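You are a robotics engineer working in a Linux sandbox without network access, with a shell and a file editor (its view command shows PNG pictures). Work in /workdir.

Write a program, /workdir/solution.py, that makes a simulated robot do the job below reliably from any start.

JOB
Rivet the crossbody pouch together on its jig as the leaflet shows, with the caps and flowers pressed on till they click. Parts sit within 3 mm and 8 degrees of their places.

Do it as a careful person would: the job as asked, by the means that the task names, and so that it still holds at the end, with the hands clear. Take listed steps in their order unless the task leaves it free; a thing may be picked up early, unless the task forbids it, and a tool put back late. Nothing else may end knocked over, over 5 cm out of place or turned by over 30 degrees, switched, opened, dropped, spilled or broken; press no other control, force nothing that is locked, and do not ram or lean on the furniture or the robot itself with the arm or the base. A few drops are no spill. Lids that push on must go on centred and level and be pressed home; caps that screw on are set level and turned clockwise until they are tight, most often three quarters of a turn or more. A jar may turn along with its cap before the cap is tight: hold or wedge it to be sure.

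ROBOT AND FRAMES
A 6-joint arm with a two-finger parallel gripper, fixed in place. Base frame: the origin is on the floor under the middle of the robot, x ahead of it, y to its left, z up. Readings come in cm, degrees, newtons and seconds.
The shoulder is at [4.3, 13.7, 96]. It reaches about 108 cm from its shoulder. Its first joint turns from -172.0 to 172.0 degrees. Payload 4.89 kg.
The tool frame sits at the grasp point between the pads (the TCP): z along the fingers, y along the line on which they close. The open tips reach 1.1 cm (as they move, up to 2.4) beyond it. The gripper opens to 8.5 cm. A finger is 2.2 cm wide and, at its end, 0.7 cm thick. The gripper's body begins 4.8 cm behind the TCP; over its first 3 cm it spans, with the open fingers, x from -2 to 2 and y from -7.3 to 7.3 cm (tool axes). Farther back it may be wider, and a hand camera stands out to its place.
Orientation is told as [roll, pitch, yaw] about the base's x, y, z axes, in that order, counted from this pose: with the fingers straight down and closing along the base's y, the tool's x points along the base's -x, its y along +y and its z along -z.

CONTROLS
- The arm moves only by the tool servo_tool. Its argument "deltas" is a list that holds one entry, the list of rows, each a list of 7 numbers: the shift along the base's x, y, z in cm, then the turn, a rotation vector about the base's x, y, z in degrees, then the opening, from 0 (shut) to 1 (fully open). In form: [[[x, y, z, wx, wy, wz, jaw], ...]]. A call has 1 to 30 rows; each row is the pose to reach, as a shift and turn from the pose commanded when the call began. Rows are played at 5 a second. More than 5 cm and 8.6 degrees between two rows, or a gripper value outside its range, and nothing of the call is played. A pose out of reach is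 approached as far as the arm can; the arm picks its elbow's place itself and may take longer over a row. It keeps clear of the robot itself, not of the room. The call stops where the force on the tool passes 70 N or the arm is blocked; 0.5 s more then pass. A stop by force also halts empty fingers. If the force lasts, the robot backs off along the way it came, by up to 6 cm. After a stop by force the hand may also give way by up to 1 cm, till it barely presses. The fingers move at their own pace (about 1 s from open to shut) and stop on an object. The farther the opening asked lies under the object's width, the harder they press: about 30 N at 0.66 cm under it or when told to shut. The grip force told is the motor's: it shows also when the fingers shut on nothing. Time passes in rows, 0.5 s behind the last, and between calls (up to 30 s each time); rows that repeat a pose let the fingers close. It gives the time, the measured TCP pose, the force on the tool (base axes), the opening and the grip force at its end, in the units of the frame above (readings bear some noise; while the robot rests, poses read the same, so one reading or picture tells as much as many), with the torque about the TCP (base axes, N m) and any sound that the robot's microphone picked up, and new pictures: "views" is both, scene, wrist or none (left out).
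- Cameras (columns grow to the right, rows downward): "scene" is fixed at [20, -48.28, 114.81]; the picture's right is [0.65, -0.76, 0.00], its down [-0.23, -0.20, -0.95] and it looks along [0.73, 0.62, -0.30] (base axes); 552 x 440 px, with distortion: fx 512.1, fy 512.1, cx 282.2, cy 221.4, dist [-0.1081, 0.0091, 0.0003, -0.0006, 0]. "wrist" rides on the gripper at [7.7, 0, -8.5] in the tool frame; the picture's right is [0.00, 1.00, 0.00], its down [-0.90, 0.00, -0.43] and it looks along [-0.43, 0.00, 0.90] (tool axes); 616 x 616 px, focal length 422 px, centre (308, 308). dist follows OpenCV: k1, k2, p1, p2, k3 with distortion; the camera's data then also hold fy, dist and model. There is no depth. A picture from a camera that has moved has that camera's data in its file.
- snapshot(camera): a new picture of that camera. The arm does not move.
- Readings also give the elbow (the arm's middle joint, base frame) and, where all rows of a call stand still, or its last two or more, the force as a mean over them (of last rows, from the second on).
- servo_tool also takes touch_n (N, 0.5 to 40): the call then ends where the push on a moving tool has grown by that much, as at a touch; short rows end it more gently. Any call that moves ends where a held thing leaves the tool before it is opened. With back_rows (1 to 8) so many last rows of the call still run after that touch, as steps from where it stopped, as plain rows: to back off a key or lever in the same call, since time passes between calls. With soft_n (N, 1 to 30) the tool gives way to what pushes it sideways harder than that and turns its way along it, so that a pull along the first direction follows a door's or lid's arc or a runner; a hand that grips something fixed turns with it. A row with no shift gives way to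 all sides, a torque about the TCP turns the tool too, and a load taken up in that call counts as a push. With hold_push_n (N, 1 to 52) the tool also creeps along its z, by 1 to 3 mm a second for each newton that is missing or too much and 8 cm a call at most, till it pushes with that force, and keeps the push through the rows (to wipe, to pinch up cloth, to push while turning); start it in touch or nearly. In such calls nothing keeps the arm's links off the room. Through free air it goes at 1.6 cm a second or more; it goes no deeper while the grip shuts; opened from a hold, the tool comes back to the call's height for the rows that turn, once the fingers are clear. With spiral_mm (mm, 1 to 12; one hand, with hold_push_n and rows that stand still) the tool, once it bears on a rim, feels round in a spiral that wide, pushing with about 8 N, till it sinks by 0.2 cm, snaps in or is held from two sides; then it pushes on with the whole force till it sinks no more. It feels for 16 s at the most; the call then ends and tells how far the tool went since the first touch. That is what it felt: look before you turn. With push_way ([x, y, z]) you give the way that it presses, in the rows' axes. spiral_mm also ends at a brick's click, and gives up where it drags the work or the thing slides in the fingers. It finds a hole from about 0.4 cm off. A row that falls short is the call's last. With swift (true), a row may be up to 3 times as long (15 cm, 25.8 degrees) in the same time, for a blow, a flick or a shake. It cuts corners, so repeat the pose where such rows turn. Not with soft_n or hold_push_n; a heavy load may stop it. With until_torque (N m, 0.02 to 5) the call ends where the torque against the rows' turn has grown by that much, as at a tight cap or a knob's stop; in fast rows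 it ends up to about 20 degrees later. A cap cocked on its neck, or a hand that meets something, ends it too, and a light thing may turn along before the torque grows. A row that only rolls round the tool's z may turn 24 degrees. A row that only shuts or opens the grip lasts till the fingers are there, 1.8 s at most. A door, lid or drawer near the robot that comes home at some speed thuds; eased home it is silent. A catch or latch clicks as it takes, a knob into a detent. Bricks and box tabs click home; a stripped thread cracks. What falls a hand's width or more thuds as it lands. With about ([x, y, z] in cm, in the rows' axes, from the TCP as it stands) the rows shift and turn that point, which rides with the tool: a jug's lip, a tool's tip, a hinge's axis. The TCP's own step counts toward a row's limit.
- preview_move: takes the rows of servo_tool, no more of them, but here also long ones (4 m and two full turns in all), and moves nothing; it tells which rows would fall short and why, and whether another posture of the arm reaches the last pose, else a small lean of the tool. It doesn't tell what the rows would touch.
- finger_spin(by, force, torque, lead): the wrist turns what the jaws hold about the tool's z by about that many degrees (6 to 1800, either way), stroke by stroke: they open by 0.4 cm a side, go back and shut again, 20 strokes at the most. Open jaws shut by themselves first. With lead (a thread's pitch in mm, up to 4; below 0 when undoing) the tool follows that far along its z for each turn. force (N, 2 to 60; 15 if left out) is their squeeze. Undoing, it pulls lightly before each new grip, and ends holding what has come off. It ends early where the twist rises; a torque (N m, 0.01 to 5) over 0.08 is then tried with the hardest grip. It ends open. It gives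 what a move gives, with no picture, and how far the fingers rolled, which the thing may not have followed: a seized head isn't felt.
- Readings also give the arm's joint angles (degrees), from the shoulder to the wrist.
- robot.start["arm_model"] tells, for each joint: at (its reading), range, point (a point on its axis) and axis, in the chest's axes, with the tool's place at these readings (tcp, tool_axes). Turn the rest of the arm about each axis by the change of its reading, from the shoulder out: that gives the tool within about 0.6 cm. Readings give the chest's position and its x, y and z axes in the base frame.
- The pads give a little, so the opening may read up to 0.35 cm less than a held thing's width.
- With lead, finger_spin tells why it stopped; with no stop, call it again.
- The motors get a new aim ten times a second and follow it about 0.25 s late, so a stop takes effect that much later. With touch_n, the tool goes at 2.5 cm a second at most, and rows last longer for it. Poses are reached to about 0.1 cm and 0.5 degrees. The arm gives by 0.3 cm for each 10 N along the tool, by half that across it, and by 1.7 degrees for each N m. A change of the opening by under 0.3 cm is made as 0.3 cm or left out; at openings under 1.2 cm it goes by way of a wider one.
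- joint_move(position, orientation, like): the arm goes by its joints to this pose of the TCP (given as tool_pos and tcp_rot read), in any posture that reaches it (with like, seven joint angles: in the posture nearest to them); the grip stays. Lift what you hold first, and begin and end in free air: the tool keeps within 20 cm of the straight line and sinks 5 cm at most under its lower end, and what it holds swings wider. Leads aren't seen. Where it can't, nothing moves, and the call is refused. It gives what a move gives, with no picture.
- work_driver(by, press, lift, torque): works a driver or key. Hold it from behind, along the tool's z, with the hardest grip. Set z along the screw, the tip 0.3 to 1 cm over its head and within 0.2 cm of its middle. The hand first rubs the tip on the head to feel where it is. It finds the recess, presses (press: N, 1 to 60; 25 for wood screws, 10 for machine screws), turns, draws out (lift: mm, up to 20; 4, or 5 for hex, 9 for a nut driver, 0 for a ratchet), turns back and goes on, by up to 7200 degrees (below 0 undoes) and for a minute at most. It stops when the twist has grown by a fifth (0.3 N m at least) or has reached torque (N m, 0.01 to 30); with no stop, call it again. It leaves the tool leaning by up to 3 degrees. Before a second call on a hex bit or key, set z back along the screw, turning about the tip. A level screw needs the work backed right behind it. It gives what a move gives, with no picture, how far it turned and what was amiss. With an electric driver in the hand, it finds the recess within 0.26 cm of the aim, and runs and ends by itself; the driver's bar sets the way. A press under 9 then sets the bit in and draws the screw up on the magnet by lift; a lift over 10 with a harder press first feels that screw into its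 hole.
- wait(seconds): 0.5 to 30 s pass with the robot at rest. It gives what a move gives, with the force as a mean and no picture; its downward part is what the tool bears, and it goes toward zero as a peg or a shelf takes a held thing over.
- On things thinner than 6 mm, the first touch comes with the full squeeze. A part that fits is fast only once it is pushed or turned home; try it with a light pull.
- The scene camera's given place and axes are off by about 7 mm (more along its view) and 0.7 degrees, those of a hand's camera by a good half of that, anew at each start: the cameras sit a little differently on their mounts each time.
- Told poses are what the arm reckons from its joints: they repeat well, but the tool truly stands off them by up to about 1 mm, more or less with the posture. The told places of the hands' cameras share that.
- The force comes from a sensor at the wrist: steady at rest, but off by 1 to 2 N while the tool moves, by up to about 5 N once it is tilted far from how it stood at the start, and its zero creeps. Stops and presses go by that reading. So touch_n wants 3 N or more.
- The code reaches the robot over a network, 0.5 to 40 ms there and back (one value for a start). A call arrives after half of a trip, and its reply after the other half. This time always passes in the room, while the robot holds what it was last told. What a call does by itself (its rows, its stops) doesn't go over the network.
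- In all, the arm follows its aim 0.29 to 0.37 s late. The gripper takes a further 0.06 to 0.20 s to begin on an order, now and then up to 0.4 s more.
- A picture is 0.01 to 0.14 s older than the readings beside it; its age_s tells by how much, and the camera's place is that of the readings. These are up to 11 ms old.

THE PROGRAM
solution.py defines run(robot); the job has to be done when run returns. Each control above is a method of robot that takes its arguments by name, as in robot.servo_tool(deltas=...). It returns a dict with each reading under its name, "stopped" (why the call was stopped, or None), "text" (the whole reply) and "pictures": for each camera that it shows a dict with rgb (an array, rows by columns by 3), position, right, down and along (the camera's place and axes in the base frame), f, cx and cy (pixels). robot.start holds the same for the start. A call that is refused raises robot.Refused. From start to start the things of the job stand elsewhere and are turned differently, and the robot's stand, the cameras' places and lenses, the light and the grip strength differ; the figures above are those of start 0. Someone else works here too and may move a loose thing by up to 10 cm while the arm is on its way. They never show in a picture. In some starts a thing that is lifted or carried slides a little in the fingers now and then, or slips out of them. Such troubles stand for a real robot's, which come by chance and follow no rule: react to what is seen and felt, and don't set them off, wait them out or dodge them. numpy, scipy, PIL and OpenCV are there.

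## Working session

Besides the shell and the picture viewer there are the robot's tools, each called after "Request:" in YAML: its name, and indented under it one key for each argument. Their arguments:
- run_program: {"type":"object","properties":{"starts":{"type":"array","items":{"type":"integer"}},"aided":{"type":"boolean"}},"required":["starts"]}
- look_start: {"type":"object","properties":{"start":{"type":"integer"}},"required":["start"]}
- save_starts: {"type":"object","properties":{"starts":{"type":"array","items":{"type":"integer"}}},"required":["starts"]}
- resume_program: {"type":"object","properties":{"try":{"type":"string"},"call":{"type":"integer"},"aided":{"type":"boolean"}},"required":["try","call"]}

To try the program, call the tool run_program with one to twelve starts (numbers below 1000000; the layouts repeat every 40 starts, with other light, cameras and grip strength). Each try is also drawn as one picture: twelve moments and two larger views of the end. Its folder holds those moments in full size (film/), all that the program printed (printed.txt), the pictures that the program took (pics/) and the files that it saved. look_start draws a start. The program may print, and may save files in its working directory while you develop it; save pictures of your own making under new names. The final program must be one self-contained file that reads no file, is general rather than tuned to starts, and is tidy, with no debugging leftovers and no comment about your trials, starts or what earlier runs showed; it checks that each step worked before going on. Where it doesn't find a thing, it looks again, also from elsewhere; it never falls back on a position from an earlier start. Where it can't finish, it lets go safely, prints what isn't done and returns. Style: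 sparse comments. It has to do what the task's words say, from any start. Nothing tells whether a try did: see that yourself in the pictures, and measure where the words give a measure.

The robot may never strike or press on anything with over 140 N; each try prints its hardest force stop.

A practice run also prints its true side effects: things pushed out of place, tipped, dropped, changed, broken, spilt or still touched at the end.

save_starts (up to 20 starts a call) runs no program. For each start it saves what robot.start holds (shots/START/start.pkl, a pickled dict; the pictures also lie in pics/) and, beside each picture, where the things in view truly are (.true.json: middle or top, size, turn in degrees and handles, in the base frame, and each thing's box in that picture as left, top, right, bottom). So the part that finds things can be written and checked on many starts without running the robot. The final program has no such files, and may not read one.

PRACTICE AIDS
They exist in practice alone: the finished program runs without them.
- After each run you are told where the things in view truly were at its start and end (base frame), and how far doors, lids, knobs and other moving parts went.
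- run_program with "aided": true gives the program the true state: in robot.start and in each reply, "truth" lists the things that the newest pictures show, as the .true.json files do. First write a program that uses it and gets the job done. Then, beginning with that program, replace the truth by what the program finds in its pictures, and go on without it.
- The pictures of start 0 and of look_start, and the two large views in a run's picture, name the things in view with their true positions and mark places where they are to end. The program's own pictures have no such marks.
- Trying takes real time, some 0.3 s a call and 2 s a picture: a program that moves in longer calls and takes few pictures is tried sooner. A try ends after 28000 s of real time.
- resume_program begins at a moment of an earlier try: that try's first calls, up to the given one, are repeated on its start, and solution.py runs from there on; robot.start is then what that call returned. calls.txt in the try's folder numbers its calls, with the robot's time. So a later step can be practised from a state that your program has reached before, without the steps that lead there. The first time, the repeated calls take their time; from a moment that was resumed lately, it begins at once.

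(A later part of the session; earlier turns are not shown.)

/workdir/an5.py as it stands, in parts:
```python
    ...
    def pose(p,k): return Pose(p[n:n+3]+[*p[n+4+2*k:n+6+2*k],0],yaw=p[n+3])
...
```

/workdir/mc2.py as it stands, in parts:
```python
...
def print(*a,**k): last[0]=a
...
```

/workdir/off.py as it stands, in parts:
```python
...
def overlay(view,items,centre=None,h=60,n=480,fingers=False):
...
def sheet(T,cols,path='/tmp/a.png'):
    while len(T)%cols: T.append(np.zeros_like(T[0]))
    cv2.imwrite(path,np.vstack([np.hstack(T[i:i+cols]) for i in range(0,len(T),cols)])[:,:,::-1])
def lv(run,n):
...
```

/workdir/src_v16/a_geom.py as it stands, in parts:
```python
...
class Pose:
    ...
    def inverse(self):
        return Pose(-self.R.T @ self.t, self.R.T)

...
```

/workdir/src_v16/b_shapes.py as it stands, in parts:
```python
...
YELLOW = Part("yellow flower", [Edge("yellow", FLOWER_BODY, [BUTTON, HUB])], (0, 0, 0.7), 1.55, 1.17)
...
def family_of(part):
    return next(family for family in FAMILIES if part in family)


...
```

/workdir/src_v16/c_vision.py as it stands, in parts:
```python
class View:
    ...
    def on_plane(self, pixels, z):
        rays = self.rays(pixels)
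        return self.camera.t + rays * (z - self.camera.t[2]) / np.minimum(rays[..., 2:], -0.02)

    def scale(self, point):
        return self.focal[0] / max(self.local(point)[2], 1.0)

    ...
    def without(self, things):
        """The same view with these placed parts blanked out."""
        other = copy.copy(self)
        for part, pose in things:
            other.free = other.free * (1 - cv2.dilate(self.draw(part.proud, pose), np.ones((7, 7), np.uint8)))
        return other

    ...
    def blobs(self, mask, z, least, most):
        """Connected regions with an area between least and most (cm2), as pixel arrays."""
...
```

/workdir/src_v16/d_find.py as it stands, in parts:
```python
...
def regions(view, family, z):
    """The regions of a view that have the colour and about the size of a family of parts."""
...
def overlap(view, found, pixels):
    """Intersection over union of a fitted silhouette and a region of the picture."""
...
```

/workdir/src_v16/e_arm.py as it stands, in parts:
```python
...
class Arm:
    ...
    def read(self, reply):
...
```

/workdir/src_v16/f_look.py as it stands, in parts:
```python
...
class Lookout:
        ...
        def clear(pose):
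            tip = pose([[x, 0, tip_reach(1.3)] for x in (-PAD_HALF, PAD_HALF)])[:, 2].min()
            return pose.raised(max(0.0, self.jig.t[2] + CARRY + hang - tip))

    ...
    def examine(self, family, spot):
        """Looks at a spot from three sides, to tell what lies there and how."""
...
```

```bash
cd /workdir && cp final_v14.py solution.py && grep -nE "^(FALL|RESCUE|TROUBLE|NOGRIP|DRAG|SWEEP|BAD|NO |EXAMINED|note)" runs/059_start623/log.txt | tail -40 | cut -c1-220; ls runs/059_start623 | tail -20; ls runs/059_start623/pics | tail -30; cat mont.py
```

```text
336:note v155 [] odd [('rivet post', 10.6, -11.0)]
337:note v156 [] odd []
338:note v157 [] odd []
339:note v158 [] odd [('back panel', 3.3, 0.1), ('back panel', 3.3, 0.1), ('back panel', 3.3, 0.1)]
340:note v159 [] odd []
341:note v160 [] odd []
342:note v161 [] odd []
343:note v162 [] odd [('yellow flower', 10.3, -10.1)]
344:EXAMINED v165 yellow flower [ 10.31 -10.08  -0.88] [('yellow flower', array([  9.51, -10.3 ,  -0.23]), 58, 61, 2.14)]
345:NOGRIP yellow flower [  9.47 -10.89   0.15] 57.50014552590521
346:SWEEP [ 0.12 -2.   -0.  ] [  0.7  -13.3    1.78]
348:note v166 [('pfl', 9.8, -18.5)] odd [('yellow flower', 10.3, -10.1)]
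349:note v167 [] odd [('yellow flower', 10.4, -10.0)]
350:note v168 [] odd [('back panel', 3.8, -1.1), ('back panel', 3.8, -1.2), ('back panel', 3.8, -1.1), ('rivet post', 10.0, -10.4)]
351:EXAMINED v171 rivet post [  9.98 -10.38  -0.88] []
353:note v172 [] odd [('yellow flower', 10.4, -10.0)]
354:EXAMINED v175 yellow flower [10.36 -9.98 -0.88] []
355:note v176 [] odd [('back panel', 3.5, 0.0), ('back panel', 3.5, 0.0), ('back panel', 3.5, 0.0), ('rivet post', 10.2, -11.2)]
356:note v177 [('rca', 12.5, -10.0)] odd [('back panel', 2.3, -0.0), ('back panel', 2.3, -0.0), ('back panel', 2.3, -0.0), ('yellow flower', 10.5, -10.5), ('yellow flower', 12.5, 12.2), ('rivet post', 10.5, -10.5), ('riv
357:EXAMINED v180 yellow flower [12.53 12.2  -0.88] []
358:note v181 [] odd [('back panel', 2.2, -7.9), ('yellow flower', 10.1, -10.3)]
359:note v182 [('rca', 9.9, -10.9)] odd []
360:note v183 [] odd []
361:note v184 [] odd []
362:note v185 [] odd [('back panel', 3.3, 0.1), ('back panel', 3.3, 0.1), ('back panel', 3.3, 0.1)]
363:note v186 [] odd []
364:note v187 [] odd []
365:note v188 [] odd []
366:note v189 [('pfl', 9.8, -18.5)] odd [('yellow flower', 10.4, -9.9)]
367:EXAMINED v192 yellow flower [10.37 -9.94 -0.88] []
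368:note v193 [] odd [('back panel', 3.4, 0.0), ('back panel', 3.5, 0.0), ('back panel', 3.5, 0.0), ('rivet post', 10.2, -11.2)]
369:note v194 [] odd [('back panel', 2.3, -0.0), ('back panel', 2.3, -0.1), ('back panel', 2.3, -0.1), ('yellow flower', 10.5, -10.5), ('rivet post', 10.5, -10.5), ('rivet post', 11.5, 12.0), ('rivet post', 14.0, 12.2)]
370:note v195 [] odd [('yellow flower', 10.1, -10.3)]
371:note v196 [('rca', 10.0, -10.9)] odd []
372:note v197 [] odd []
373:note v198 [] odd []
374:note v199 [] odd [('back panel', 3.3, 0.1), ('back panel', 3.3, 0.1), ('back panel', 3.3, 0.1)]
375:note v200 [] odd []
376:note v201 [] odd []
377:note v202 [] odd []
v183.pkl
v184.pkl
v185.pkl
v186.pkl
v187.pkl
v188.pkl
v189.pkl
v190.pkl
v191.pkl
v192.pkl
v193.pkl
v194.pkl
v195.pkl
v196.pkl
v197.pkl
v198.pkl
v199.pkl
v200.pkl
v201.pkl
v202.pkl
463_wrist.json
463_wrist.png
464_wrist.json
464_wrist.png
466_wrist.json
466_wrist.png
467_wrist.json
467_wrist.png
468_wrist.json
468_wrist.png
469_wrist.json
469_wrist.png
470_wrist.json
470_wrist.png
471_wrist.json
471_wrist.png
472_wrist.json
472_wrist.png
473_wrist.json
473_wrist.png
474_wrist.json
474_wrist.png
475_wrist.json
475_wrist.png
476_wrist.json
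476_wrist.png
477_wrist.json
477_wrist.png
478_wrist.json
478_wrist.png
import sys
from PIL import Image, ImageDraw
# usage: mont.py dir cols size name[:x0,y0,x1,y1] ...
d,cols,S=sys.argv[1],int(sys.argv[2]),int(sys.argv[3]); names=sys.argv[4:]
M=Image.new('RGB',(cols*S,-(-len(names)//cols)*S))
for i,n in enumerate(names):
    n,_,b=n.partition(':'); im=Image.open(f'{d}/{n}.png').convert('RGB')
    if im.size==(616,616): im=im.rotate(180)
    if b: im=im.crop(tuple(map(int,b.split(','))))
    k=S/max(im.size); im=im.resize((int(im.size[0]*k),int(im.size[1]*k)),Image.LANCZOS); ImageDraw.Draw(im).text((3,3),n,fill=(255,255,0))
    M.paste(im,((i%cols)*S,(i//cols)*S))
M.save('/tmp/a.png')
```

```bash
cd /workdir && cat src/d_find.py
```

```text
def find_jig(view):
    """The jig's pose from its two lilac rests, borne out by the red rings before them."""
    depth = view.camera.t[2] - 30
    lilac = (view["magenta"] > 0.06) & (view["blue"] > 0.04) & (view["white"] > 0.3)
    rests = [(p.mean(axis=0), len(p)) for p in view.blobs(lilac, depth, 2, 60)]
    best, most = None, 3.5
    for (a, size_a), (b, size_b) in itertools.permutations(rests, 2):
        z = view.camera.t[2] - 30 * 2 * REST_CENTRE[1] / apart(view.on_plane(a, depth), view.on_plane(b, depth))
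        left, right = view.on_plane(a, z), view.on_plane(b, z)
        if not all(5 < n / view.scale(p) ** 2 < 18 for n, p in ((size_a, left), (size_b, right))):
            continue
        jig = Pose((left + right) / 2, yaw=heading(left - right) - 90) * Pose(-REST_CENTRE * [1, 0, 1])
        near = np.vstack([circle(r, 0) for r in np.arange(0.3, 1.4, 0.1)])
        redness = [view.sample(view["red"], view.project(jig(s + near))) for s in SOCKETS]
        rings = sum(np.percentile(r, 93) - np.median(r) > 0.025 for r in redness)
        if rings > most:
            best, most = jig, rings
    return best


def navy_share(view, pixels, z):
    """How much of the ground just outside a region is navy, as a panel's border is."""
    corners = view.on_plane(cv2.convexHull(np.int32(pixels))[:, 0], z)
    middle = (corners.min(axis=0) + corners.max(axis=0)) / 2
    sides = zip(corners, np.roll(corners, -1, axis=0))
    border = np.vstack([np.linspace(a, b, 1 + int(4 * apart(a, b))) for a, b in sides])
    border += 0.5 * (border - middle) / np.maximum(np.linalg.norm(border - middle, axis=1), 0.1)[:, None]
    return view.sample(view.navy, view.project(border)).mean()


def regions(view, family, z):
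    """The regions of a view that have the colour and about the size of a family of parts."""
    if family is PANELS:
        masks, areas = [view["white"] > level for level in (0.45, 0.3, 0.6)], (25, 170)
    elif PINK in family:
        masks, areas = [(view["magenta"] > 0.1) & (view["red"] > 0.12)], (2.0, 14)
    else:
        masks, areas = [view.brass], (2.0, 14) if YELLOW in family else (0.4, 4.0)
    for mask in masks:
        for pixels in view.blobs(cv2.morphologyEx(np.uint8(mask), cv2.MORPH_CLOSE, np.ones((3, 3))) > 0, z, *areas):
            if family is not PANELS or navy_share(view, pixels, z) > 0.35:
                yield pixels


def overlap(view, found, pixels):
    """Intersection over union of a fitted silhouette and a region of the picture."""
    region = np.zeros(view.free.shape, np.uint8)
    region[pixels[:, 1], pixels[:, 0]] = 1
    cv2.drawContours(region, cv2.findContours(region, cv2.RETR_EXTERNAL, cv2.CHAIN_APPROX_SIMPLE)[0], -1, 1, -1)
    shape = view.draw(found.part.pieces, found.pose) * np.uint8(view.free)
    region |= shape & view.draw(found.part.edges[0].cover, found.pose)
    return np.count_nonzero(shape & region) / max(np.count_nonzero(shape | region), 1)


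def tab_guesses(view, pixels, z):
    """Searches round a piece of gold ring for the navy strap that belongs to it."""
    ring = np.vstack([RING_PATH[1:-1], (RING_PATH[1:-2] + RING_PATH[2:-1]) / 2])
    strap = box((-0.6, 0.7, 1.4, 2.0, 2.8), (-0.6, 0.6), (SHEET,))
    beside = np.vstack([box((0.0, 1.0), (-1.4, 1.4), (0,)), [(-1.3, 0, 0)]])
    middle = view.on_plane(pixels.mean(axis=0), z + 0.5) - UP * 0.5
    shifts = box(np.arange(-1.2, 1.3, 0.2), np.arange(-1.2, 1.3, 0.2), (0,))
    gold = cv2.GaussianBlur(np.float32(view.brass), (0, 0), 1.0)
    best, most = [], 1.0
    for yaw in range(0, 360, 8):
        pose = Pose(middle, yaw=yaw) * Pose((-4.0, 0, 0))
        score = sum(weight * view.sample(image, view.project(pose(points) + shifts[:, None])).mean(axis=1)
                    for weight, image, points in ((1, gold, ring), (1, view.navy, strap), (-0.3, view.navy, beside)))
        if score.max() > most:
            best, most = [pose.shifted(shifts[np.argmax(score)])], score.max()
    return best


def panel_guesses(view, part, pixels, z):
    """Tells a panel by the size of its white face; its knob shows which way it lies."""
    centre, size, angle = cv2.minAreaRect(np.float32(view.on_plane(pixels, z + SHEET)[:, :2]))
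    for quarter in range(4):
        length, width = size[quarter % 2], size[1 - quarter % 2]
        if abs(width / 8.4 - 1) < 0.2 and abs(length / (part.length - 1.1) - 1) < 0.2:
            pose = Pose([*centre, z], yaw=angle + 90 * quarter) * Pose((0.45 - part.length / 2, 0, 0))
            knob = view.sample(view["brown"], view.project(pose(part.centre + circle(0.4, 0))))
            if np.mean(knob > 0.2) > 0.15:
                yield pose


def guesses(view, part, pixels, z, anyhow):
    """Poses in which a part seen as this region may rest on the level z; with anyhow, fallen over as well."""
    if part in PANELS:
        return panel_guesses(view, part, pixels, z)
    if part is TAB:
        return tab_guesses(view, pixels, z)
    tips, spins = {POST: (106,), CAP: (90, 138)}.get(part, (40, 75)), (0, 20, -20) if part in STUDS else (0,)
    attitudes = [(0, 0), *itertools.product(tips, range(0, 360, 40))] if anyhow else [(0, 0)]
    turns = [turn([0, 0, yaw]) @ turn([0, -tip, 0]) @ turn([0, 0, spin]) for tip, yaw in attitudes for spin in spins]
    middle = view.on_plane(pixels.mean(axis=0), z + 0.5) - UP * 0.5
    return [Pose(middle - R @ UP * [0.5, 0.5, 0] - UP * (part.solid @ R[2]).min(), R) for R in turns]


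def hollow(view, pose, z):
    """Whether a dark bore shows in a part's end at about the height z."""
    shades = ([view.sample(view.rgb[..., 1], view.project(pose(circle(radius, z + off)))) for radius in (0.15, 0.47)]
              for off in np.arange(-0.25, 0.26, 0.05))
    return any(np.median(bore) < 0.7 * np.percentile(rim, 15) for bore, rim in shades)


def belied(views, found):
    """Whether a cap or a flower, whose outline is much the same both ways up, shows the other end than was fitted."""
    if found.part not in (CAP, *STUDS):
        return False
    cameras = [found.pose.inverse()(view.camera.t) for view in views]
    facing = [(view, camera[2] / np.linalg.norm(camera)) for view, camera in zip(views, cameras)]
    top = [hollow(view, found.pose, found.part.height - 0.1) for view, share in facing if share > 0.45]
    foot = [hollow(view, found.pose, 0.05) for view, share in facing if share < -0.45]
    return any(top) or bool(foot) and not any(foot)


def fit_either_way(views, part, guess, spread, reach):
    found = fit(views, part, guess, spread, reach)
    if belied(views, found):
        return fit(views, part, found.pose * Pose(UP * part.height, turn([180, 0, 0])), spread, 0.3)
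    return found


def worth(found, sights):
    """How well a fit explains the regions seen; 0 if it does not."""
    if found.part in PANELS:
        marks = found.share - 0.1, found.shares[2] + 0.2
    elif found.part is TAB:
        marks = found.share + 0.22, found.shares[1] + 0.1
    else:
        marks = found.share, np.mean([overlap(view, found, pixels) for view, pixels in sights]) - 0.03
    return sum(marks) + found.snug - 0.04 * (found.pose.slant > 50) if min(marks) > 0.58 else 0


def identify(sights, parts, levels):
    """The part that best explains a region. Seen from several sides, it need not lie flat on one of the levels."""
    views, anyhow = [view for view, _ in sights], len(sights) > 1
    best, most = None, 0
    for part in parts:
        if part is TAB and most > 2.1:
            break
        starts = sights if part is TAB or part in PANELS else sights[:1]
        for (view, pixels), z in itertools.product(starts, levels):
            for guess in guesses(view, part, pixels, z, anyhow):
                if anyhow and most > 2.6:
                    return best
                if part in PANELS:
                    spread = (1.0, 1.0, 0.3, 2.0, 2.0, 5.0)
                else:
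                    spin = 0.02 if part in (POST, CAP) and guess.slant < 1 else 10
                    spread = (0.5, 0.5, 0.04 if anyhow else 0.01, 0.02, 0.02, spin)
                fits = [fit_either_way(views, part, guess, spread, 0.9 if part in PANELS else 0.4)]
                if anyhow:
                    fits = [fit(views, part, fits[0].pose, spread, 0.3)]
                    fits += [fit_either_way(views, part, fit(views, part, fits[0].pose, FREE, 0.5).pose, FREE, 0.3)]
                for found, doubt in zip(fits, (0, 0.3)):
                    value = worth(found, sights) - doubt
                    found.worth = value  #DEV
                    if value > most:
                        best, most = found, value
    return best


def halves(pixels):
    """A region cut in two across its length."""
    centred = pixels - pixels.mean(axis=0)
    along = centred @ np.linalg.svd(centred, full_matrices=False)[2][0]
    return [pixels[along < 0], pixels[along >= 0]]


def find_parts(view, ground, level):
    """The parts that stand whole in a view, and the odd regions that look like parts but fit none.
    ground gives the height under a point, or None where no part can be."""
    found, odd = [], []
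    for family in FAMILIES:
        for pixels in list(regions(view, family, level)):
            z = ground(view.on_plane(pixels.mean(axis=0), level + 0.5))
            z = z and ground(view.on_plane(pixels.mean(axis=0), z + 0.5))
            if z is None or view.free[pixels[:, 1], pixels[:, 0]].mean() < 0.5:
                continue
            spot = view.on_plane(pixels.mean(axis=0), z + 0.5)
            if family is PANELS and any(apart(spot, f.place) < 3 for f in found):
                continue
            fits = [identify([(view, pixels)], family, [z])]
            if not fits[0] and CAP in family and len(pixels) > 2 * view.scale(spot) ** 2:
                fits = [identify([(view, half)], (POST, CAP), [z]) for half in halves(pixels)]
            for best in filter(None, fits):
                found.append(best)
                view = view.without([(best.part, best.pose)])
            if not all(fits):
                odd.append((family, spot, pixels))
    return found, [(family, spot) for family, spot, pixels in odd if view.free[pixels[:, 1], pixels[:, 0]].mean() > 0.3
                   and not (family is PANELS and any(f.part in PANELS and apart(spot, f.place) < 3 for f in found))]


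def crossing(sights):
    """The point nearest to the lines of sight."""
    rays = [view.rays(pixels.mean(axis=0)) for view, pixels in sights]
    across = [np.eye(3) - np.outer(ray, ray) / (ray @ ray) for ray in rays]
    return np.linalg.solve(sum(across), sum(a @ view.camera.t for a, (view, _) in zip(across, sights)))


def find_strays(views, family, parts, spot, relief):
    """Those of these parts of a family that lie near a spot in any attitude, from views of several sides."""
    reach, link = (8, 5) if family is PANELS else (2.8, 1.5)
    seen = [[(view.on_plane(p.mean(axis=0), spot[2]), p) for p in regions(view, family, spot[2])] for view in views]
    seeds = [place for group in seen for place, _ in group if apart(place, spot) < reach]
    found, tried = [], set()
    for seed in sorted(seeds, key=lambda place: apart(place, spot)):
        nearest = [(view, *min(group, key=lambda region: apart(region[0], seed)))
                   for view, group in zip(views, seen) if group]
        sights = [(view, pixels) for view, place, pixels in nearest if apart(place, seed) < link]
        areas = [len(pixels) / view.scale(seed) ** 2 for view, pixels in sights]
        sights = [sight for sight, area in zip(sights, areas) if 0.5 < area / np.median(areas) < 1.6]
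        key = tuple(id(pixels) for _, pixels in sights)
        explained = any(apart(seed, f.place) < max(link / 1.5, f.part.radius) for f in found)
        if len(sights) < 2 or key in tried or len(tried) > 5 or explained:
            continue
        tried.add(key)
        middle = crossing(sights)
        under = relief(middle + np.vstack([circle(share * link, 0) for share in (0.1, 0.3, 0.6)]))
        levels = [z for z, _ in collections.Counter(np.round(under, 2)).most_common(2)]
        propped = np.clip(middle[2], under.min(), under.max() + 2) - 0.5
        best = identify(sights, parts, levels) or identify(sights, parts, [propped])
        if best and not any(apart(best.place, f.place) < 0.8 for f in found):
            found.append(best)
    return found


def seen_well(found):
    if found.part in PANELS:
        return max(found.shares[:2]) > 0.65 and found.shares[2] > 0.3
    return found.shares[1] > 0.55 and found.share > 0.3 if found.part is TAB else found.share > 0.65


def refit(view, found, reach):
    spread = ROUND if found.part in (POST, CAP) else (0.5, 0.5, 0.05, 0.5, 0.5, 3) if found.part in PANELS else FLAT
    return fit_either_way([view], found.part, found.pose, spread, reach)
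```

```bash
cd /workdir && cat off.py exall.py; sed -n 1,80p dev_tail.py; sed -n 318,356p runs/059_start623/log.txt | cut -c1-200; cat src/c_vision.py | sed -n 1,220p
```

```text
import pickle,glob,sys
OFFLINE=True
src=''.join(open(f).read() for f in sorted(glob.glob('/workdir/src/**.py')))
exec(src+open('/workdir/dev_tail.py').read())
np.set_printoptions(precision=3,suppress=True,linewidth=170)
def load(p): return pickle.load(open(p,'rb'))
def axes_of(pc):
    u,_,v=np.linalg.svd(np.c_[pc['right'],pc['down'],pc['along']]); return u@v
M0=np.c_[[0,1,0],[-.9028,0,-.4305],[-.4305,0,.9028]]; u,_,v=np.linalg.svd(M0); M0=u@v
def tool_of(pc): return Pose(pc['tool_pos'],axes_of(pc)@M0.T)
def mount_of(x): return Pose(np.array([7.7,0,-8.5])+x[:3],M0@turn(x[3:6]))
def overlay(view,items,centre=None,h=60,n=480,fingers=False):
    uv=view.middle if centre is None else view.project(centre); k=n/(2*h)
    M=np.array([[-k,0,n/2+k*uv[0]],[0,-k,n/2+k*uv[1]]])
    im=cv2.warpAffine(np.uint8(np.clip(view.picture['rgb'],0,255)),M,(n,n),flags=cv2.INTER_CUBIC)
    for edges,pose in items:
        for e in edges:
            P,N=outline(view,pose,e)
            for q in view.project(pose(P))@M[:,:2].T+M[:,2]: cv2.circle(im,(int(q[0]*8),int(q[1]*8)),5,(255,0,255) if e.measure!='magenta' else (0,255,255),-1,cv2.LINE_AA,3)
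    if fingers:
        for p in finger_shapes(view.opening):
            q=hull_of(view,view.tool,p)[1]@M[:,:2].T+M[:,2]; cv2.polylines(im,[np.int32(q*8)],True,(0,255,0),1,cv2.LINE_AA,3)
    return im
def sheet(T,cols,path='/tmp/a.png'):
    while len(T)%cols: T.append(np.zeros_like(T[0]))
    cv2.imwrite(path,np.vstack([np.hstack(T[i:i+cols]) for i in range(0,len(T),cols)])[:,:,::-1])
def lv(run,n):
    d=load(glob.glob(f'/workdir/runs/{run}*/v{n:03d}.pkl'.replace('/*/','/'))[0] if glob.glob(f'/workdir/runs/{run}*/v{n:03d}.pkl'.replace('/*/','/')) else glob.glob(f'/workdir/runs/{run}*/**/v{n:03d}.pkl',recursive=True)[0])
    pic=dict(d['pic']); pic['rgb']=cv2.imdecode(d['png'],cv2.IMREAD_UNCHANGED)
    v=View(pic,Pose(*d['tool']),Pose(*d['mount']),d['opening'],d['balance'])
    j=Job.__new__(Job); j.jig=d['jig'] and Pose(*d['jig']); P={p.name:p for p in (POST,CAP,TAB,YELLOW,PINK,BACK,TALL,SHORT)}
    j.loose=[]; j.barred=[]; j.tried=collections.Counter(); j.awkward=[]; j.trays={}; j.mount=Pose(*d['mount']); j.steps=list(leaflet(j.jig)) if j.jig else []
    for s_ in j.steps[:len(d['seated'])]: s_.done=True
    if 'state' in d: j.__dict__.update(_rich(d['state']))
    v.job=j
    return v
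def whole(v,items=(),n=616): return overlay(v,items,None,308,n)
exec(open('/workdir/off.py').read())
import time,re
P={p.name:p for p in (POST,CAP,TAB,YELLOW,PINK,BACK,TALL,SHORT)}
def ex(run,n,family,spot):
    vs=[lv(run,k) for k in (n-2,n-1,n)]; j=vs[0].job; it=iter(vs); j.look_at=lambda *a,**k:next(it); t=time.time()
    _n[0]=n; o=sys.stdout; import io; sys.stdout=io.StringIO(); j.examine(family,j.jig(spot)); s=sys.stdout.getvalue(); sys.stdout=o
    return run[4:]+' '+re.sub(' +',' ',s.strip().replace('array','').replace('EXAMINED','').replace('rivet ',''))+' %.1fs'%(time.time()-t)
np.set_printoptions(precision=2)
jobs=[]
for pat in sys.argv[1:]:
  for f in sorted(glob.glob(f'/workdir/runs/{pat}*/log.txt')):
    for l in open(f):
        m=re.match(r"EXAMINED v(\d+) ([a-z ]+) \[(.*?)\]",l)
        if m: jobs.append((f.split('/')[3],int(m[1]),m[2],np.array(m[3].split(),float)))
def one(a): return ex(a[0]+'/',a[1],family_of(P[a[2]]),a[3])
import multiprocessing as mp
cv2.setNumThreads(0)
with mp.Pool() as p:
    for s in p.map(one,jobs,1): print(s)


import pickle as _pk, os as _os
np.set_printoptions(precision=2, suppress=True, linewidth=200)
_n = [0]
import builtins as _bi
def print(*a, **k):
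    if _os.path.exists("/workdir/src") and "OFFLINE" in globals(): return _bi.print(*a, **k)
    with open("log.txt", "a") as f: _bi.print(*a, file=f)
    if str(a[0]).startswith(("Not done", "Done", "NO ")): _bi.print(*a)
_calls = [0]
def log_view(job, view):
    _n[0] += 1
    pic = {k: v for k, v in view.picture.items() if k != "rgb"}
    ok, png = cv2.imencode(".png", np.asarray(view.picture["rgb"]))
    _pk.dump(dict(pic=pic, png=png, tool=(view.tool.t, view.tool.R), mount=(job.mount.t, job.mount.R), opening=view.opening,
                  balance=job.balance, jig=job.jig and (job.jig.t, job.jig.R), seated=[(p.name, q.t, q.R) for p, q in job.seated],
                  state=_flat({k: v for k, v in vars(job).items() if k != "arm"})), open(f"v{_n[0]:03d}.pkl", "wb"))
def log_call(arm, pose):
    r = arm.reply
    extra = [l for l in r["text"].split("\n") if not l.startswith(("time", "tool_pos", "tcp_rot", "contact_f", "mean f", "moment", "gripper_w", "grasp_f", "joint a", "elbow", "joints allow", "chest", "pictures"))]
    if extra:
        print("   !", r["time"], [e[:110] for e in extra], arm.force)
def log_fit(tag, f, ref):
    print(f"{tag} v{_n[0]} {f.part.name}", f.pose.t, "d", f.pose(f.part.centre) - ref(f.part.centre), turn_of(f.pose.R @ ref.R.T), f.shares[:3], f.counts[:3])


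import base64 as _b64, io as _io
_KEEP = {p.name: p for p in (POST, CAP, TAB, YELLOW, PINK, BACK, TALL, SHORT, RING, POST_TIP, POCKET_FACE)}
def _flat(o):
    if isinstance(o, Part): return ("@part", o.name)
    if isinstance(o, (Pose, Fit)) or type(o).__name__ in ("Arm", "Step", "Grip"): return ("@obj", type(o).__name__, {k: _flat(v) for k, v in vars(o).items() if k not in ("robot", "reply")})
    if isinstance(o, View): return None
    if isinstance(o, dict): return ("@dict", [(_flat(k), _flat(v)) for k, v in o.items()])
    if isinstance(o, (list, tuple)): return ("@" + type(o).__name__, [_flat(v) for v in o])
    return o
def _rich(o):
    if not isinstance(o, tuple): return o
    if o[0] == "@part": return _KEEP[o[1]]
    if o[0] == "@obj":
        c = globals()[o[1]]; x = c.__new__(c); x.__dict__.update({k: _rich(v) for k, v in o[2].items()}); return x
    if o[0] == "@dict": return {_rich(k): _rich(v) for k, v in o[1]}
    return (list if o[0] == "@list" else tuple)(_rich(v) for v in o[1])
class _Counting:
    def __init__(self, robot): self._r = robot
    def __getattr__(self, k):
        f = getattr(self._r, k)
        if k in ("start", "Refused"): return f
        def g(**kw):
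            _calls[0] += 1
            return f(**kw)
        return g
def log_state(job):
    _pk.dump(dict(state=_flat(vars(job)), calls=_calls[0], n=_n[0]), open(f"state{_calls[0]:03d}.pkl", "wb"))
    print(f"== step {len(job.seated)} call {_calls[0]} t {job.arm.reply['time']}")
def resume_job(robot):
    d = _pk.loads(_b64.b64decode(RESUME)); job = Job.__new__(Job); job.__dict__.update(_rich(d["state"]))
    Job.locate_jig = lambda self: None; job.arm.robot = robot; job.arm.read(robot.start); _calls[0] = d["calls"]; _n[0] = d["n"]
    return job
_run = run
def run(robot):
    _run(_Counting(robot))
_rj = resume_job
def resume_job(robot):
    job = _rj(robot); job.__dict__.setdefault("awkward", []); job.tried = collections.Counter(); done = [s.done for s in job.steps]; job.steps = list(leaflet(job.jig))
    for s, d in zip(job.steps, done): s.done = d
    return job
  push 1.1 [ 0.03  0.02 -0.14] [-2.1 -1.6 17.6]
== step 17 call 345 t 865.1
plan yellow flower 0.9 18.0 0 2 0.12
close v140 yellow flower [95.28 -0.93 75.56] d [ 0.01 -0.03  0.  ] [-0.    0.    1.16] [0.98] [186]
plan yellow flower 0.9 18.0 0 3 0.12
grip yellow flower 2.11 18.3 [-0.01  0.    0.04] [-0.76 -0.6   0.94] 60.4
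FALL yellow flower [ 9.   -9.    5.04] 0.0
TROUBLE yellow flower the part left the fingers v140 [ 6.52 -5.46  5.03] 1.6
Yellow flower: the part left the fingers. Trying again.
note v141 [] odd [('back panel', 3.4, -0.1), ('back panel', 3.4, -0.1), ('back panel', 3.4, -0.1), ('rivet post', 10.1, -10.8)]
EXAMINED v144 rivet post [ 10.06 -10.8   -0.88] []
== step 17 call 356 t 893.5
note v145 [] odd [('yellow flower', 10.4, -10.1)]
EXAMINED v148 yellow flower [ 10.35 -10.07  -0.88] []
note v149 [] odd [('back panel', 3.5, 0.0), ('back panel', 3.5, 0.0), ('back panel', 3.5, 0.0), ('yellow flower', 10.2, -11.2), ('rivet post', 10.2, -11.2)]
note v150 [('rca', 12.4, -10.0)] odd [('back panel', 2.3, -0.0), ('back panel', 2.3, -0.0), ('back panel', 2.3, -0.0), ('yellow flower', 10.5, -10.5), ('yellow flower', 12.7, 12.2), ('rivet post', 10.
EXAMINED v153 yellow flower [12.67 12.18 -0.88] []
note v154 [] odd [('back panel', 2.3, -7.9), ('back panel', 2.1, -8.0), ('yellow flower', 10.1, -10.4)]
note v155 [] odd [('rivet post', 10.6, -11.0)]
note v156 [] odd []
note v157 [] odd []
note v158 [] odd [('back panel', 3.3, 0.1), ('back panel', 3.3, 0.1), ('back panel', 3.3, 0.1)]
note v159 [] odd []
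note v160 [] odd []
note v161 [] odd []
note v162 [] odd [('yellow flower', 10.3, -10.1)]
EXAMINED v165 yellow flower [ 10.31 -10.08  -0.88] [('yellow flower', array([  9.51, -10.3 ,  -0.23]), 58, 61, 2.14)]
NOGRIP yellow flower [  9.47 -10.89   0.15] 57.50014552590521
SWEEP [ 0.12 -2.   -0.  ] [  0.7  -13.3    1.78]
  swept [  0.83 -15.34   1.82] [ 0.   0.3 -0.2] 0.47
note v166 [('pfl', 9.8, -18.5)] odd [('yellow flower', 10.3, -10.1)]
note v167 [] odd [('yellow flower', 10.4, -10.0)]
note v168 [] odd [('back panel', 3.8, -1.1), ('back panel', 3.8, -1.2), ('back panel', 3.8, -1.1), ('rivet post', 10.0, -10.4)]
EXAMINED v171 rivet post [  9.98 -10.38  -0.88] []
== step 17 call 389 t 1005.4
note v172 [] odd [('yellow flower', 10.4, -10.0)]
EXAMINED v175 yellow flower [10.36 -9.98 -0.88] []
note v176 [] odd [('back panel', 3.5, 0.0), ('back panel', 3.5, 0.0), ('back panel', 3.5, 0.0), ('rivet post', 10.2, -11.2)]
note v177 [('rca', 12.5, -10.0)] odd [('back panel', 2.3, -0.0), ('back panel', 2.3, -0.0), ('back panel', 2.3, -0.0), ('yellow flower', 10.5, -10.5), ('yellow flower', 12.5, 12.2), ('rivet post', 10.
class View:
    """A wrist picture, with the camera placed from the tool's pose and the mount."""

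    def __init__(self, picture, tool, mount, opening, balance):
        self.picture, self.tool, self.opening = picture, tool, opening
        self.camera = tool * mount
        self.focal = np.array([picture["f"], picture.get("fy", picture["f"])], float)
        self.middle = np.array([picture["cx"], picture["cy"]], float) - 0.5
        rgb = np.asarray(picture["rgb"], np.float32)
        if picture.get("dist") is not None:
            K = np.array([[self.focal[0], 0, self.middle[0]], [0, self.focal[1], self.middle[1]], [0, 0, 1]])
            rgb = cv2.undistort(rgb, K, np.array(picture["dist"], float))
        self.rgb = cv2.GaussianBlur(rgb, (0, 0), 0.7) * np.float32(balance)
        self.measures = {}

    def local(self, points):
        return (np.asarray(points, float) - self.camera.t) @ self.camera.R

    def project(self, points):
        q = self.local(points)
        return q[..., :2] / np.maximum(q[..., 2:], 0.3) * self.focal + self.middle

    def rays(self, pixels):
        flat = (np.asarray(pixels, float) - self.middle) / self.focal
        return np.concatenate([flat, np.ones_like(flat[..., :1])], axis=-1) @ self.camera.R.T

    def on_plane(self, pixels, z):
        rays = self.rays(pixels)
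        return self.camera.t + rays * (z - self.camera.t[2]) / np.minimum(rays[..., 2:], -0.02)

    def scale(self, point):
        return self.focal[0] / max(self.local(point)[2], 1.0)

    def draw(self, pieces, pose):
        mask = np.zeros(self.rgb.shape[:2], np.uint8)
        for piece in pieces:
            hull = cv2.convexHull(np.int32(self.project(pose(piece)) * 16))
            cv2.fillConvexPoly(mask, hull, 1, shift=4)
        return mask

    def free(self):
        hidden = cv2.dilate(self.draw(finger_shapes(self.opening), self.tool), np.ones((5, 5), np.uint8))
        hidden[:2] = hidden[-2:] = hidden[:, :2] = hidden[:, -2:] = 1
        return np.float32(1 - hidden)

    def without(self, things):
        """The same view with these placed parts blanked out."""
        other = copy.copy(self)
        for part, pose in things:
            other.free = other.free * (1 - cv2.dilate(self.draw(part.proud, pose), np.ones((7, 7), np.uint8)))
        return other

    def brass(self):
        """Where the view is more golden than the ground round about."""
        behind = cv2.morphologyEx(cv2.GaussianBlur(self["gold"], (0, 0), 2.0), cv2.MORPH_OPEN, np.ones((75, 75)))
        return self["gold"] > 0.21 + 0.55 * behind

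    def navy(self):
        return np.float32((self["blue"] > 0.0) & (self["light"] < 0.68))

    def __getitem__(self, name):
        if name.startswith("-"):
            return -self[name[1:]]
        if name not in self.measures:
            r, g, b = cv2.split(self.rgb)
            self.measures[name] = np.float32({
                "gold": lambda: (np.minimum(r, g) - b) / (np.minimum(r, g) + b + 20),
                "yellow": lambda: (np.minimum(r, g) - b) / 150,
                "rust": lambda: (r - g) / 150,
                "pink": lambda: (r + b - 2 * g) / 150,
                "tan": lambda: (r - b) / 200,
                "brown": lambda: (r - b) / (r + b + 20),
                "red": lambda: (r - np.maximum(g, b)) / (r + 20),
                "green": lambda: (g - r) / (g + r + 20),
                "blue": lambda: (b - g) / (b + g + 20),
                "magenta": lambda: (r + b - 2 * g) / (r + g + b + 30),
                "white": lambda: np.minimum(np.minimum(r, g), b) / 255,
                "light": lambda: np.sqrt(g / 255),
            }[name]())
        return self.measures[name]

    @staticmethod
    def sample(image, pixels):
        pixels = np.float32(pixels)
        grid = pixels.reshape(-1, pixels.shape[-2] if pixels.ndim > 2 else 1, 2)
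        if not grid.size:
            return np.zeros(pixels.shape[:-1], np.float32)
        return cv2.remap(image, grid, None, cv2.INTER_LINEAR).reshape(pixels.shape[:-1])

    def blobs(self, mask, z, least, most):
        """Connected regions with an area between least and most (cm2), as pixel arrays."""
        _, labels, stats, centres = cv2.connectedComponentsWithStats(np.uint8(mask & (self.free > 0)))
        for i in np.flatnonzero(stats[1:, 4] >= 8) + 1:
            spot = self.on_plane(centres[i], z)
            if least <= stats[i, 4] / self.scale(spot) ** 2 <= most and apart(spot, self.camera.t) < 60:
                x, y, w, h = stats[i, :4]
                yield np.argwhere(labels[y:y + h, x:x + w] == i)[:, ::-1] + [x, y]


def hull_of(view, pose, piece):
    """Corners (in the piece's frame and in pixels) and outward normals of a piece's silhouette."""
    pixels = view.project(pose(piece))
    order = cv2.convexHull(np.float32(pixels), returnPoints=False)[:, 0]
    corners = pixels[order]
    sides = np.roll(corners, -1, axis=0) - corners
    lengths = np.maximum(np.linalg.norm(sides, axis=1), 1e-6)
    normals = sides[:, ::-1] * [1, -1] / lengths[:, None]
    normals *= np.sign(np.sum(normals * (corners - corners.mean(0))))
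    return piece[order], corners, normals, lengths


def outline(view, pose, edge):
    """Visible points of an edge, in the part's frame, with their outward normals in the picture."""
    hulls = [hull_of(view, pose, piece) for piece in edge.pieces + edge.cover]
    points, normals = [np.zeros((0, 3))], [np.zeros((0, 2))]
    for k, (corners, _, outward, lengths) in enumerate(hulls[:len(edge.pieces)]):
        ends = np.cumsum(np.minimum(lengths, 900))
        along = np.arange(0.5, ends[-1], max(1.5, ends[-1] / 500))
        side = np.searchsorted(ends, along)
        share = ((ends[side] - along) / np.minimum(lengths, 900)[side])[:, None]
        spots = corners[side] * share + np.roll(corners, -1, axis=0)[side] * (1 - share)
        pixels = view.project(pose(spots))
        keep = (view.sample(view.free, pixels) > 0.99) & (view.local(pose(spots))[:, 2] > 1.5)
        for j, (_, others, facing, _) in enumerate(hulls):
            if j != k:
                outside = (pixels @ facing.T - np.sum(others * facing, axis=1)).max(axis=1)
                if j >= len(edge.pieces):
                    keep &= outside > 1.5
                else:
                    keep &= outside < 0.1 if edge.through else outside > 0.2
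        points.append(spots[keep])
        normals.append(outward[side][keep])
    return np.vstack(points), np.vstack(normals)


def find_drops(view, measure, pixels, normals, reach):
    """Offset along each normal at which the measure drops most, and by how much."""
    steps = np.arange(-reach - 1.5, reach + 1.51, 0.5)
    profile = view.sample(view[measure], pixels[:, None] + steps[:, None] * normals[:, None])
    drop, steps = profile[:, :-4] - profile[:, 4:], steps[2:-2]
    best = np.argmax(drop[:, 1:-1] * np.exp(-0.4 * (steps[1:-1] / reach) ** 2), axis=1) + 1
    before, at, after = (drop[np.arange(len(best)), best + k] for k in (-1, 0, 1))
    bend = np.maximum(2 * at - before - after, 1e-4)
    return steps[best] + 0.5 * np.clip(0.5 * (after - before) / bend, -1, 1), at


class Fit:
    """A part's pose, with the share of each of its edges that was found there, and how snugly."""

    def __init__(self, part, pose, shares, counts, snug):
        self.part, self.pose, self.shares, self.counts, self.snug = part, pose, shares, counts, snug
        self.share = shares[0]
        self.place = pose(part.middle)
        self.examined = False


FLAT = (0.5, 0.5, 0.01, 0.02, 0.02, 8.0)
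ROUND = (0.5, 0.5, 0.01, 0.02, 0.02, 0.02)
FREE = (0.6, 0.6, 0.5, 10.0, 10.0, 10.0)


def fit(views, part, guess, spread, reach=0.5, axes=None):
    """Refines a pose on the part's edges. spread is the doubt in it: shifts and turns along axes."""
    views, edges = views if isinstance(views, list) else [views], part.edges
    axes = np.kron(np.eye(2), np.eye(3) if axes is None else axes)
    prior = np.zeros((6 + len(edges),) * 2)
    prior[:6, :6] = axes @ np.diag(1 / np.square(spread)) @ axes.T
    prior[6:, 6:] = np.eye(len(edges)) / 0.3 ** 2
    pose, bias = guess, np.zeros(len(edges))
    widest = float(np.clip(reach * views[0].scale(guess(part.centre)), 3, 30))
    for width in [widest, widest, *np.geomspace(widest, 2.0, 4)[1:]]:
        pivot = pose(part.centre)
        rows, gaps, groups, seen = [], [], [], []
        for view, (k, edge) in itertools.product(views, enumerate(edges)):
            points, normals = outline(view, pose, edge)
            world = pose(points)
            gap, drop = find_drops(view, edge.measure, view.project(world), normals, round(2 * width) / 2)
            q, n = view.local(world), normals * view.focal
            pull = np.c_[n, -np.sum(n * q[:, :2], axis=1) / q[:, 2]] / q[:, 2:] @ view.camera.R.T
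            twist = np.radians(np.cross(world - pivot, pull))
            rows.append(np.c_[pull, twist, np.tile(np.eye(len(edges))[k], (len(q), 1))])
            gaps.append(gap - bias[k])
            groups.append(np.full(len(q), k))
            seen.append(np.clip((drop - 0.02) / 0.05, 0, 1))
        rows, gaps, groups, seen = np.vstack(rows), *map(np.concatenate, (gaps, groups, seen))
        off = np.r_[pivot - guess(part.centre), turn_of(pose.R @ guess.R.T), bias]
        step = np.zeros(len(off))
        for soft in np.geomspace(width / 1.5, max(width / 5, 0.5), 5):
            weight = seen / (1 + ((gaps - rows @ step) / soft) ** 2) ** 2
            step = np.linalg.solve(rows.T @ (rows * weight[:, None]) + prior, rows.T @ (weight * gaps) - prior @ off)
        pose, bias = pose.turned(turn(step[3:6]), pivot).shifted(step[:3]), bias + step[6:]
    gaps = np.where(seen > 0.4, np.abs(gaps - rows @ step), 9)
    counts = np.bincount(groups, minlength=len(edges))
    shares = np.bincount(groups, gaps < 1, len(edges)) / np.maximum(counts, 1)
    return Fit(part, pose, shares, counts, np.exp(-2 * gaps ** 2).sum() / max(len(gaps), 1))


def find_rings(view, z):
    """Pixels of the middles of the whole red socket rings in a view."""
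    r, g, b = cv2.split(view.rgb)
    strength = np.clip(r - np.maximum(g, b) - 8, 0, None)
    mask = cv2.dilate(np.uint8((view["red"] > 0.13) & (view["gold"] < 0.13) & (view["magenta"] > 0.1)), np.ones((3, 3)))
    found = []
    for pixels in view.blobs(mask > 0, z, 0.15, 3.0):
        spots, weight = view.on_plane(pixels, z)[:, :2], strength[pixels[:, 1], pixels[:, 0]] + 1e-3
        root = np.sqrt(weight)
        *centre, rest = np.linalg.lstsq(np.c_[2 * spots, np.ones(len(spots))] * root[:, None],
                                        np.sum(spots ** 2, axis=1) * root, rcond=None)[0]
        radius = np.sqrt(max(rest + np.dot(centre, centre), 0))
        away = spots - centre
        scatter = np.sqrt(np.average((np.linalg.norm(away, axis=1) - radius) ** 2, weights=weight))
        sectors = np.histogram(np.arctan2(away[:, 1], away[:, 0]), 12, (-np.pi, np.pi))[0]
        if abs(radius / RING_RADIUS - 1) < 0.25 and scatter < 0.12 and np.count_nonzero(sectors) >= 11:
            found.append(view.project([*centre, z]))
    return found
```

```bash
cd /workdir && cat > /tmp/q1.py <<'E'
exec(open('/workdir/off.py').read())
T=[]
for n in (146,147,148,163,164,165,173,174,175):
    v=lv('059_start623/',n); j=v.job
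    c=np.array([94.8,10.8,76.4])
    T.append(overlay(v,[],c,90,330))
sheet(T,3)
E
python /tmp/q1.py
```

```text
(no output)
```

View /tmp/a.png

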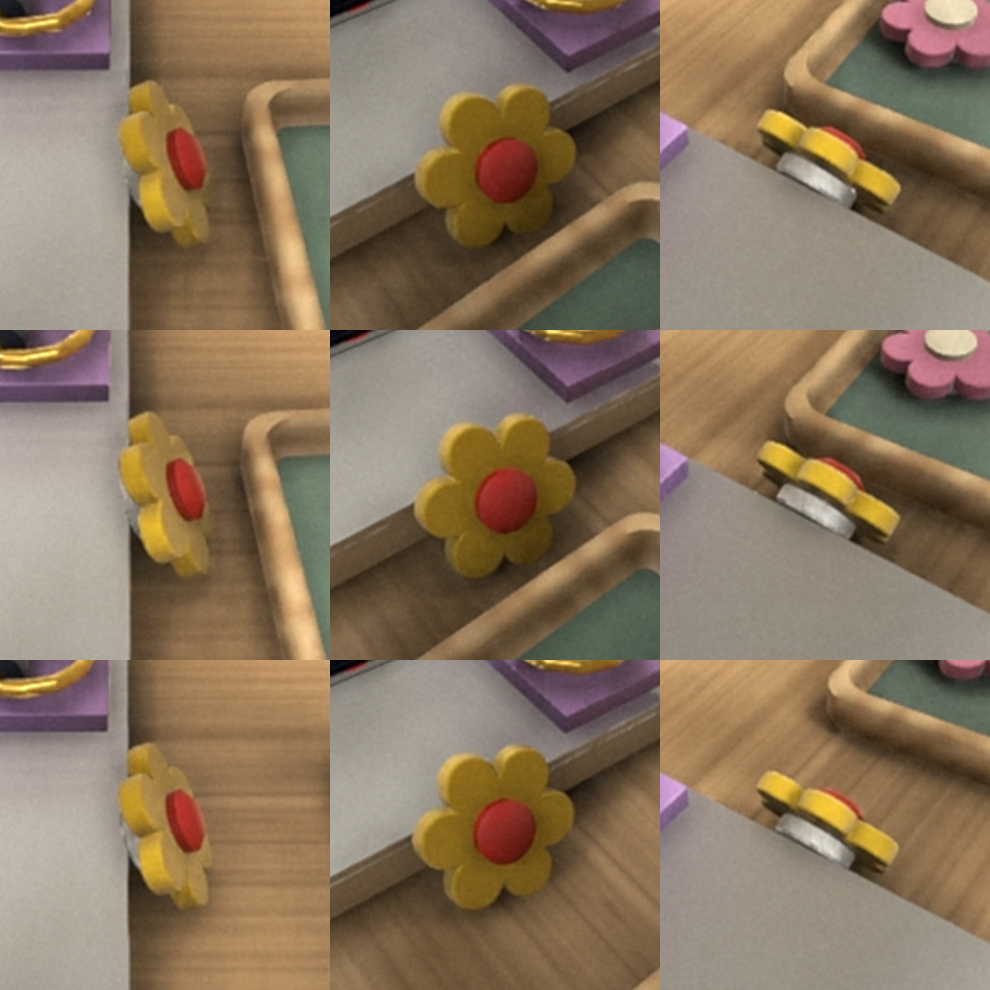

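```bash
cd /workdir && cat > /tmp/q2.py <<'E'
exec(open('/workdir/off.py').read())
import time
_id=identify
def identify(sights,parts,levels):
    t=time.time(); r=_id(sights,parts,levels)
    print('  identify',len(sights),[len(p) for _,p in sights],np.round(levels,2),r and (r.pose.slant,r.worth,r.share),round(time.time()-t,1))
    return r
_w=worth
best=[]
def worth(found,sights):
    best.append((found.share,np.mean([overlap(view, found, pixels) for view, pixels in sights]),found.snug,found.pose.slant,found.pose.yaw,found.place)); return _w(found,sights)
for n,spot in ((148,(10.35,-10.07,-.88)),(165,(10.31,-10.08,-.88)),(175,(10.36,-9.98,-.88)),(192,(10.37,-9.94,-.88))):
    vs=[lv('059_start623/',k) for k in (n-2,n-1,n)]; j=vs[0].job; it=iter(vs); j.look_at=lambda *a,**k:next(it)
    s=j.jig(spot)
    for v in vs:
        w=v.without(j.things)
        print([(np.round(j.jig.inverse()(w.on_plane(p.mean(axis=0),s[2])),1),len(p),round(len(p)/w.scale(s)**2,1)) for p in regions(w,family_of(YELLOW),s[2])])
    best.clear()
    j.examine(family_of(YELLOW),s)
    for b in sorted(best,key=lambda b:-b[0]-b[1])[:3]: print('    ',np.round(b[:5],2),b[5])
E
python /tmp/q2.py; grep -n "YELLOW\|PINK\|flower" src/b_shapes.py
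```

```text
[]
[(array([  9.9, -10.1,  -0.9]), 4327, np.float64(5.9))]
[(array([  9.9, -11.6,  -0.9]), 1380, np.float64(1.9))]
EXAMINED v0 yellow flower [ 10.35 -10.07  -0.88] []
[]
[(array([  9.9, -10.1,  -0.9]), 4310, np.float64(5.9))]
[(array([  9.9, -11.6,  -0.9]), 1351, np.float64(1.9))]
  identify 2 [4310, 1351] [75.06 76.44] (57.50014552590521, np.float64(2.1430433820392927), np.float64(0.9477351916376306)) 12.2
EXAMINED v0 yellow flower [ 10.31 -10.08  -0.88] [('yellow flower', array([  9.507, -10.298,  -0.228]), 58, 61, 2.14)]
     [ 0.95  0.88  0.68 57.5  61.32] [94.775 10.601 76.585]
     [ 0.92  0.88  0.67 56.32 61.47] [94.779 10.607 76.584]
     [ 0.92  0.88  0.67 56.36 61.48] [94.779 10.607 76.585]
[]
[(array([  9.8, -10.1,  -0.9]), 4267, np.float64(5.9))]
[]
EXAMINED v0 yellow flower [10.36 -9.98 -0.88] []
[]
[(array([  9.8, -10.2,  -0.9]), 4267, np.float64(5.9))]
[]
EXAMINED v0 yellow flower [10.37 -9.94 -0.88] []
79:YELLOW = Part("yellow flower", [Edge("yellow", FLOWER_BODY, [BUTTON, HUB])], (0, 0, 0.7), 1.55, 1.17)
80:PINK = Part("pink flower", [Edge("pink", FLOWER_BODY, [BUTTON, HUB])], (0, 0, 0.7), 1.55, 1.17)
81:STUDS = {YELLOW: np.array([4.7, -1.9, SHEET]), PINK: np.array([2.9, 1.6, SHEET])}
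118:FAMILIES = (PANELS, [PINK], [YELLOW], [POST, CAP, TAB])
```

```bash
cd /workdir && cat > /tmp/q3.py <<'E'
exec(open('/workdir/off.py').read())
T=[]
for n in (146,147,148,173,174,175):
    v=lv('059_start623/',n); j=v.job; w=v.without(j.things)
    c=np.array([94.8,10.8,76.4])
    m=cv2.morphologyEx(np.uint8(w.brass), cv2.MORPH_CLOSE, np.ones((3, 3)))>0
    print(n,[(np.round(j.jig.inverse()(w.on_plane(p.mean(axis=0),75.56)),1),round(len(p)/w.scale(w.on_plane(p.mean(axis=0),75.56))**2,1)) for p in w.blobs(m,75.56,0.1,100)])
    rgb=np.array(v.picture['rgb']).copy(); rgb[m&(w.free>0)]=(255,0,255); rgb[w.free==0]//=3
    v.picture['rgb']=rgb
    T.append(overlay(v,[],c,90,330))
sheet(T,3)
E
python /tmp/q3.py
```

```text
146 [(array([ 10.1, -10.5,  -0.9]), np.float64(1.7)), (array([ 32.9, -10.9,  -0.9]), np.float64(1.1)), (array([ 39.2, -12.2,  -0.9]), np.float64(0.2)), (array([39.2, -8.1, -0.9]), np.float64(0.2)), (array([ 46.2, -12.5,  -0.9]), np.float64(0.2)), (array([46.2, -7.8, -0.9]), np.float64(0.2)), (array([ 52.4, -10.1,  -0.9]), np.float64(0.1))]
147 [(array([  9.9, -10.1,  -0.9]), np.float64(5.8)), (array([34.4, 21.6, -0.9]), np.float64(0.9)), (array([38.9, 24.4, -0.9]), np.float64(0.1))]
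148 [(array([  9.9, -11.6,  -0.9]), np.float64(2.1))]
173 [(array([ 10.1, -10.4,  -0.9]), np.float64(1.7)), (array([ 32.8, -10.9,  -0.9]), np.float64(1.2)), (array([39.1, -8.1, -0.9]), np.float64(0.2)), (array([ 39.1, -12.2,  -0.9]), np.float64(0.2)), (array([ 46.1, -12.5,  -0.9]), np.float64(0.2)), (array([46. , -7.9, -0.9]), np.float64(0.2))]
174 [(array([  9.8, -10.1,  -0.9]), np.float64(5.6)), (array([34.3, 21.6, -0.9]), np.float64(0.9)), (array([38.8, 24.4, -0.9]), np.float64(0.1))]
175 [(array([  9.9, -11.6,  -0.9]), np.float64(1.7))]
```

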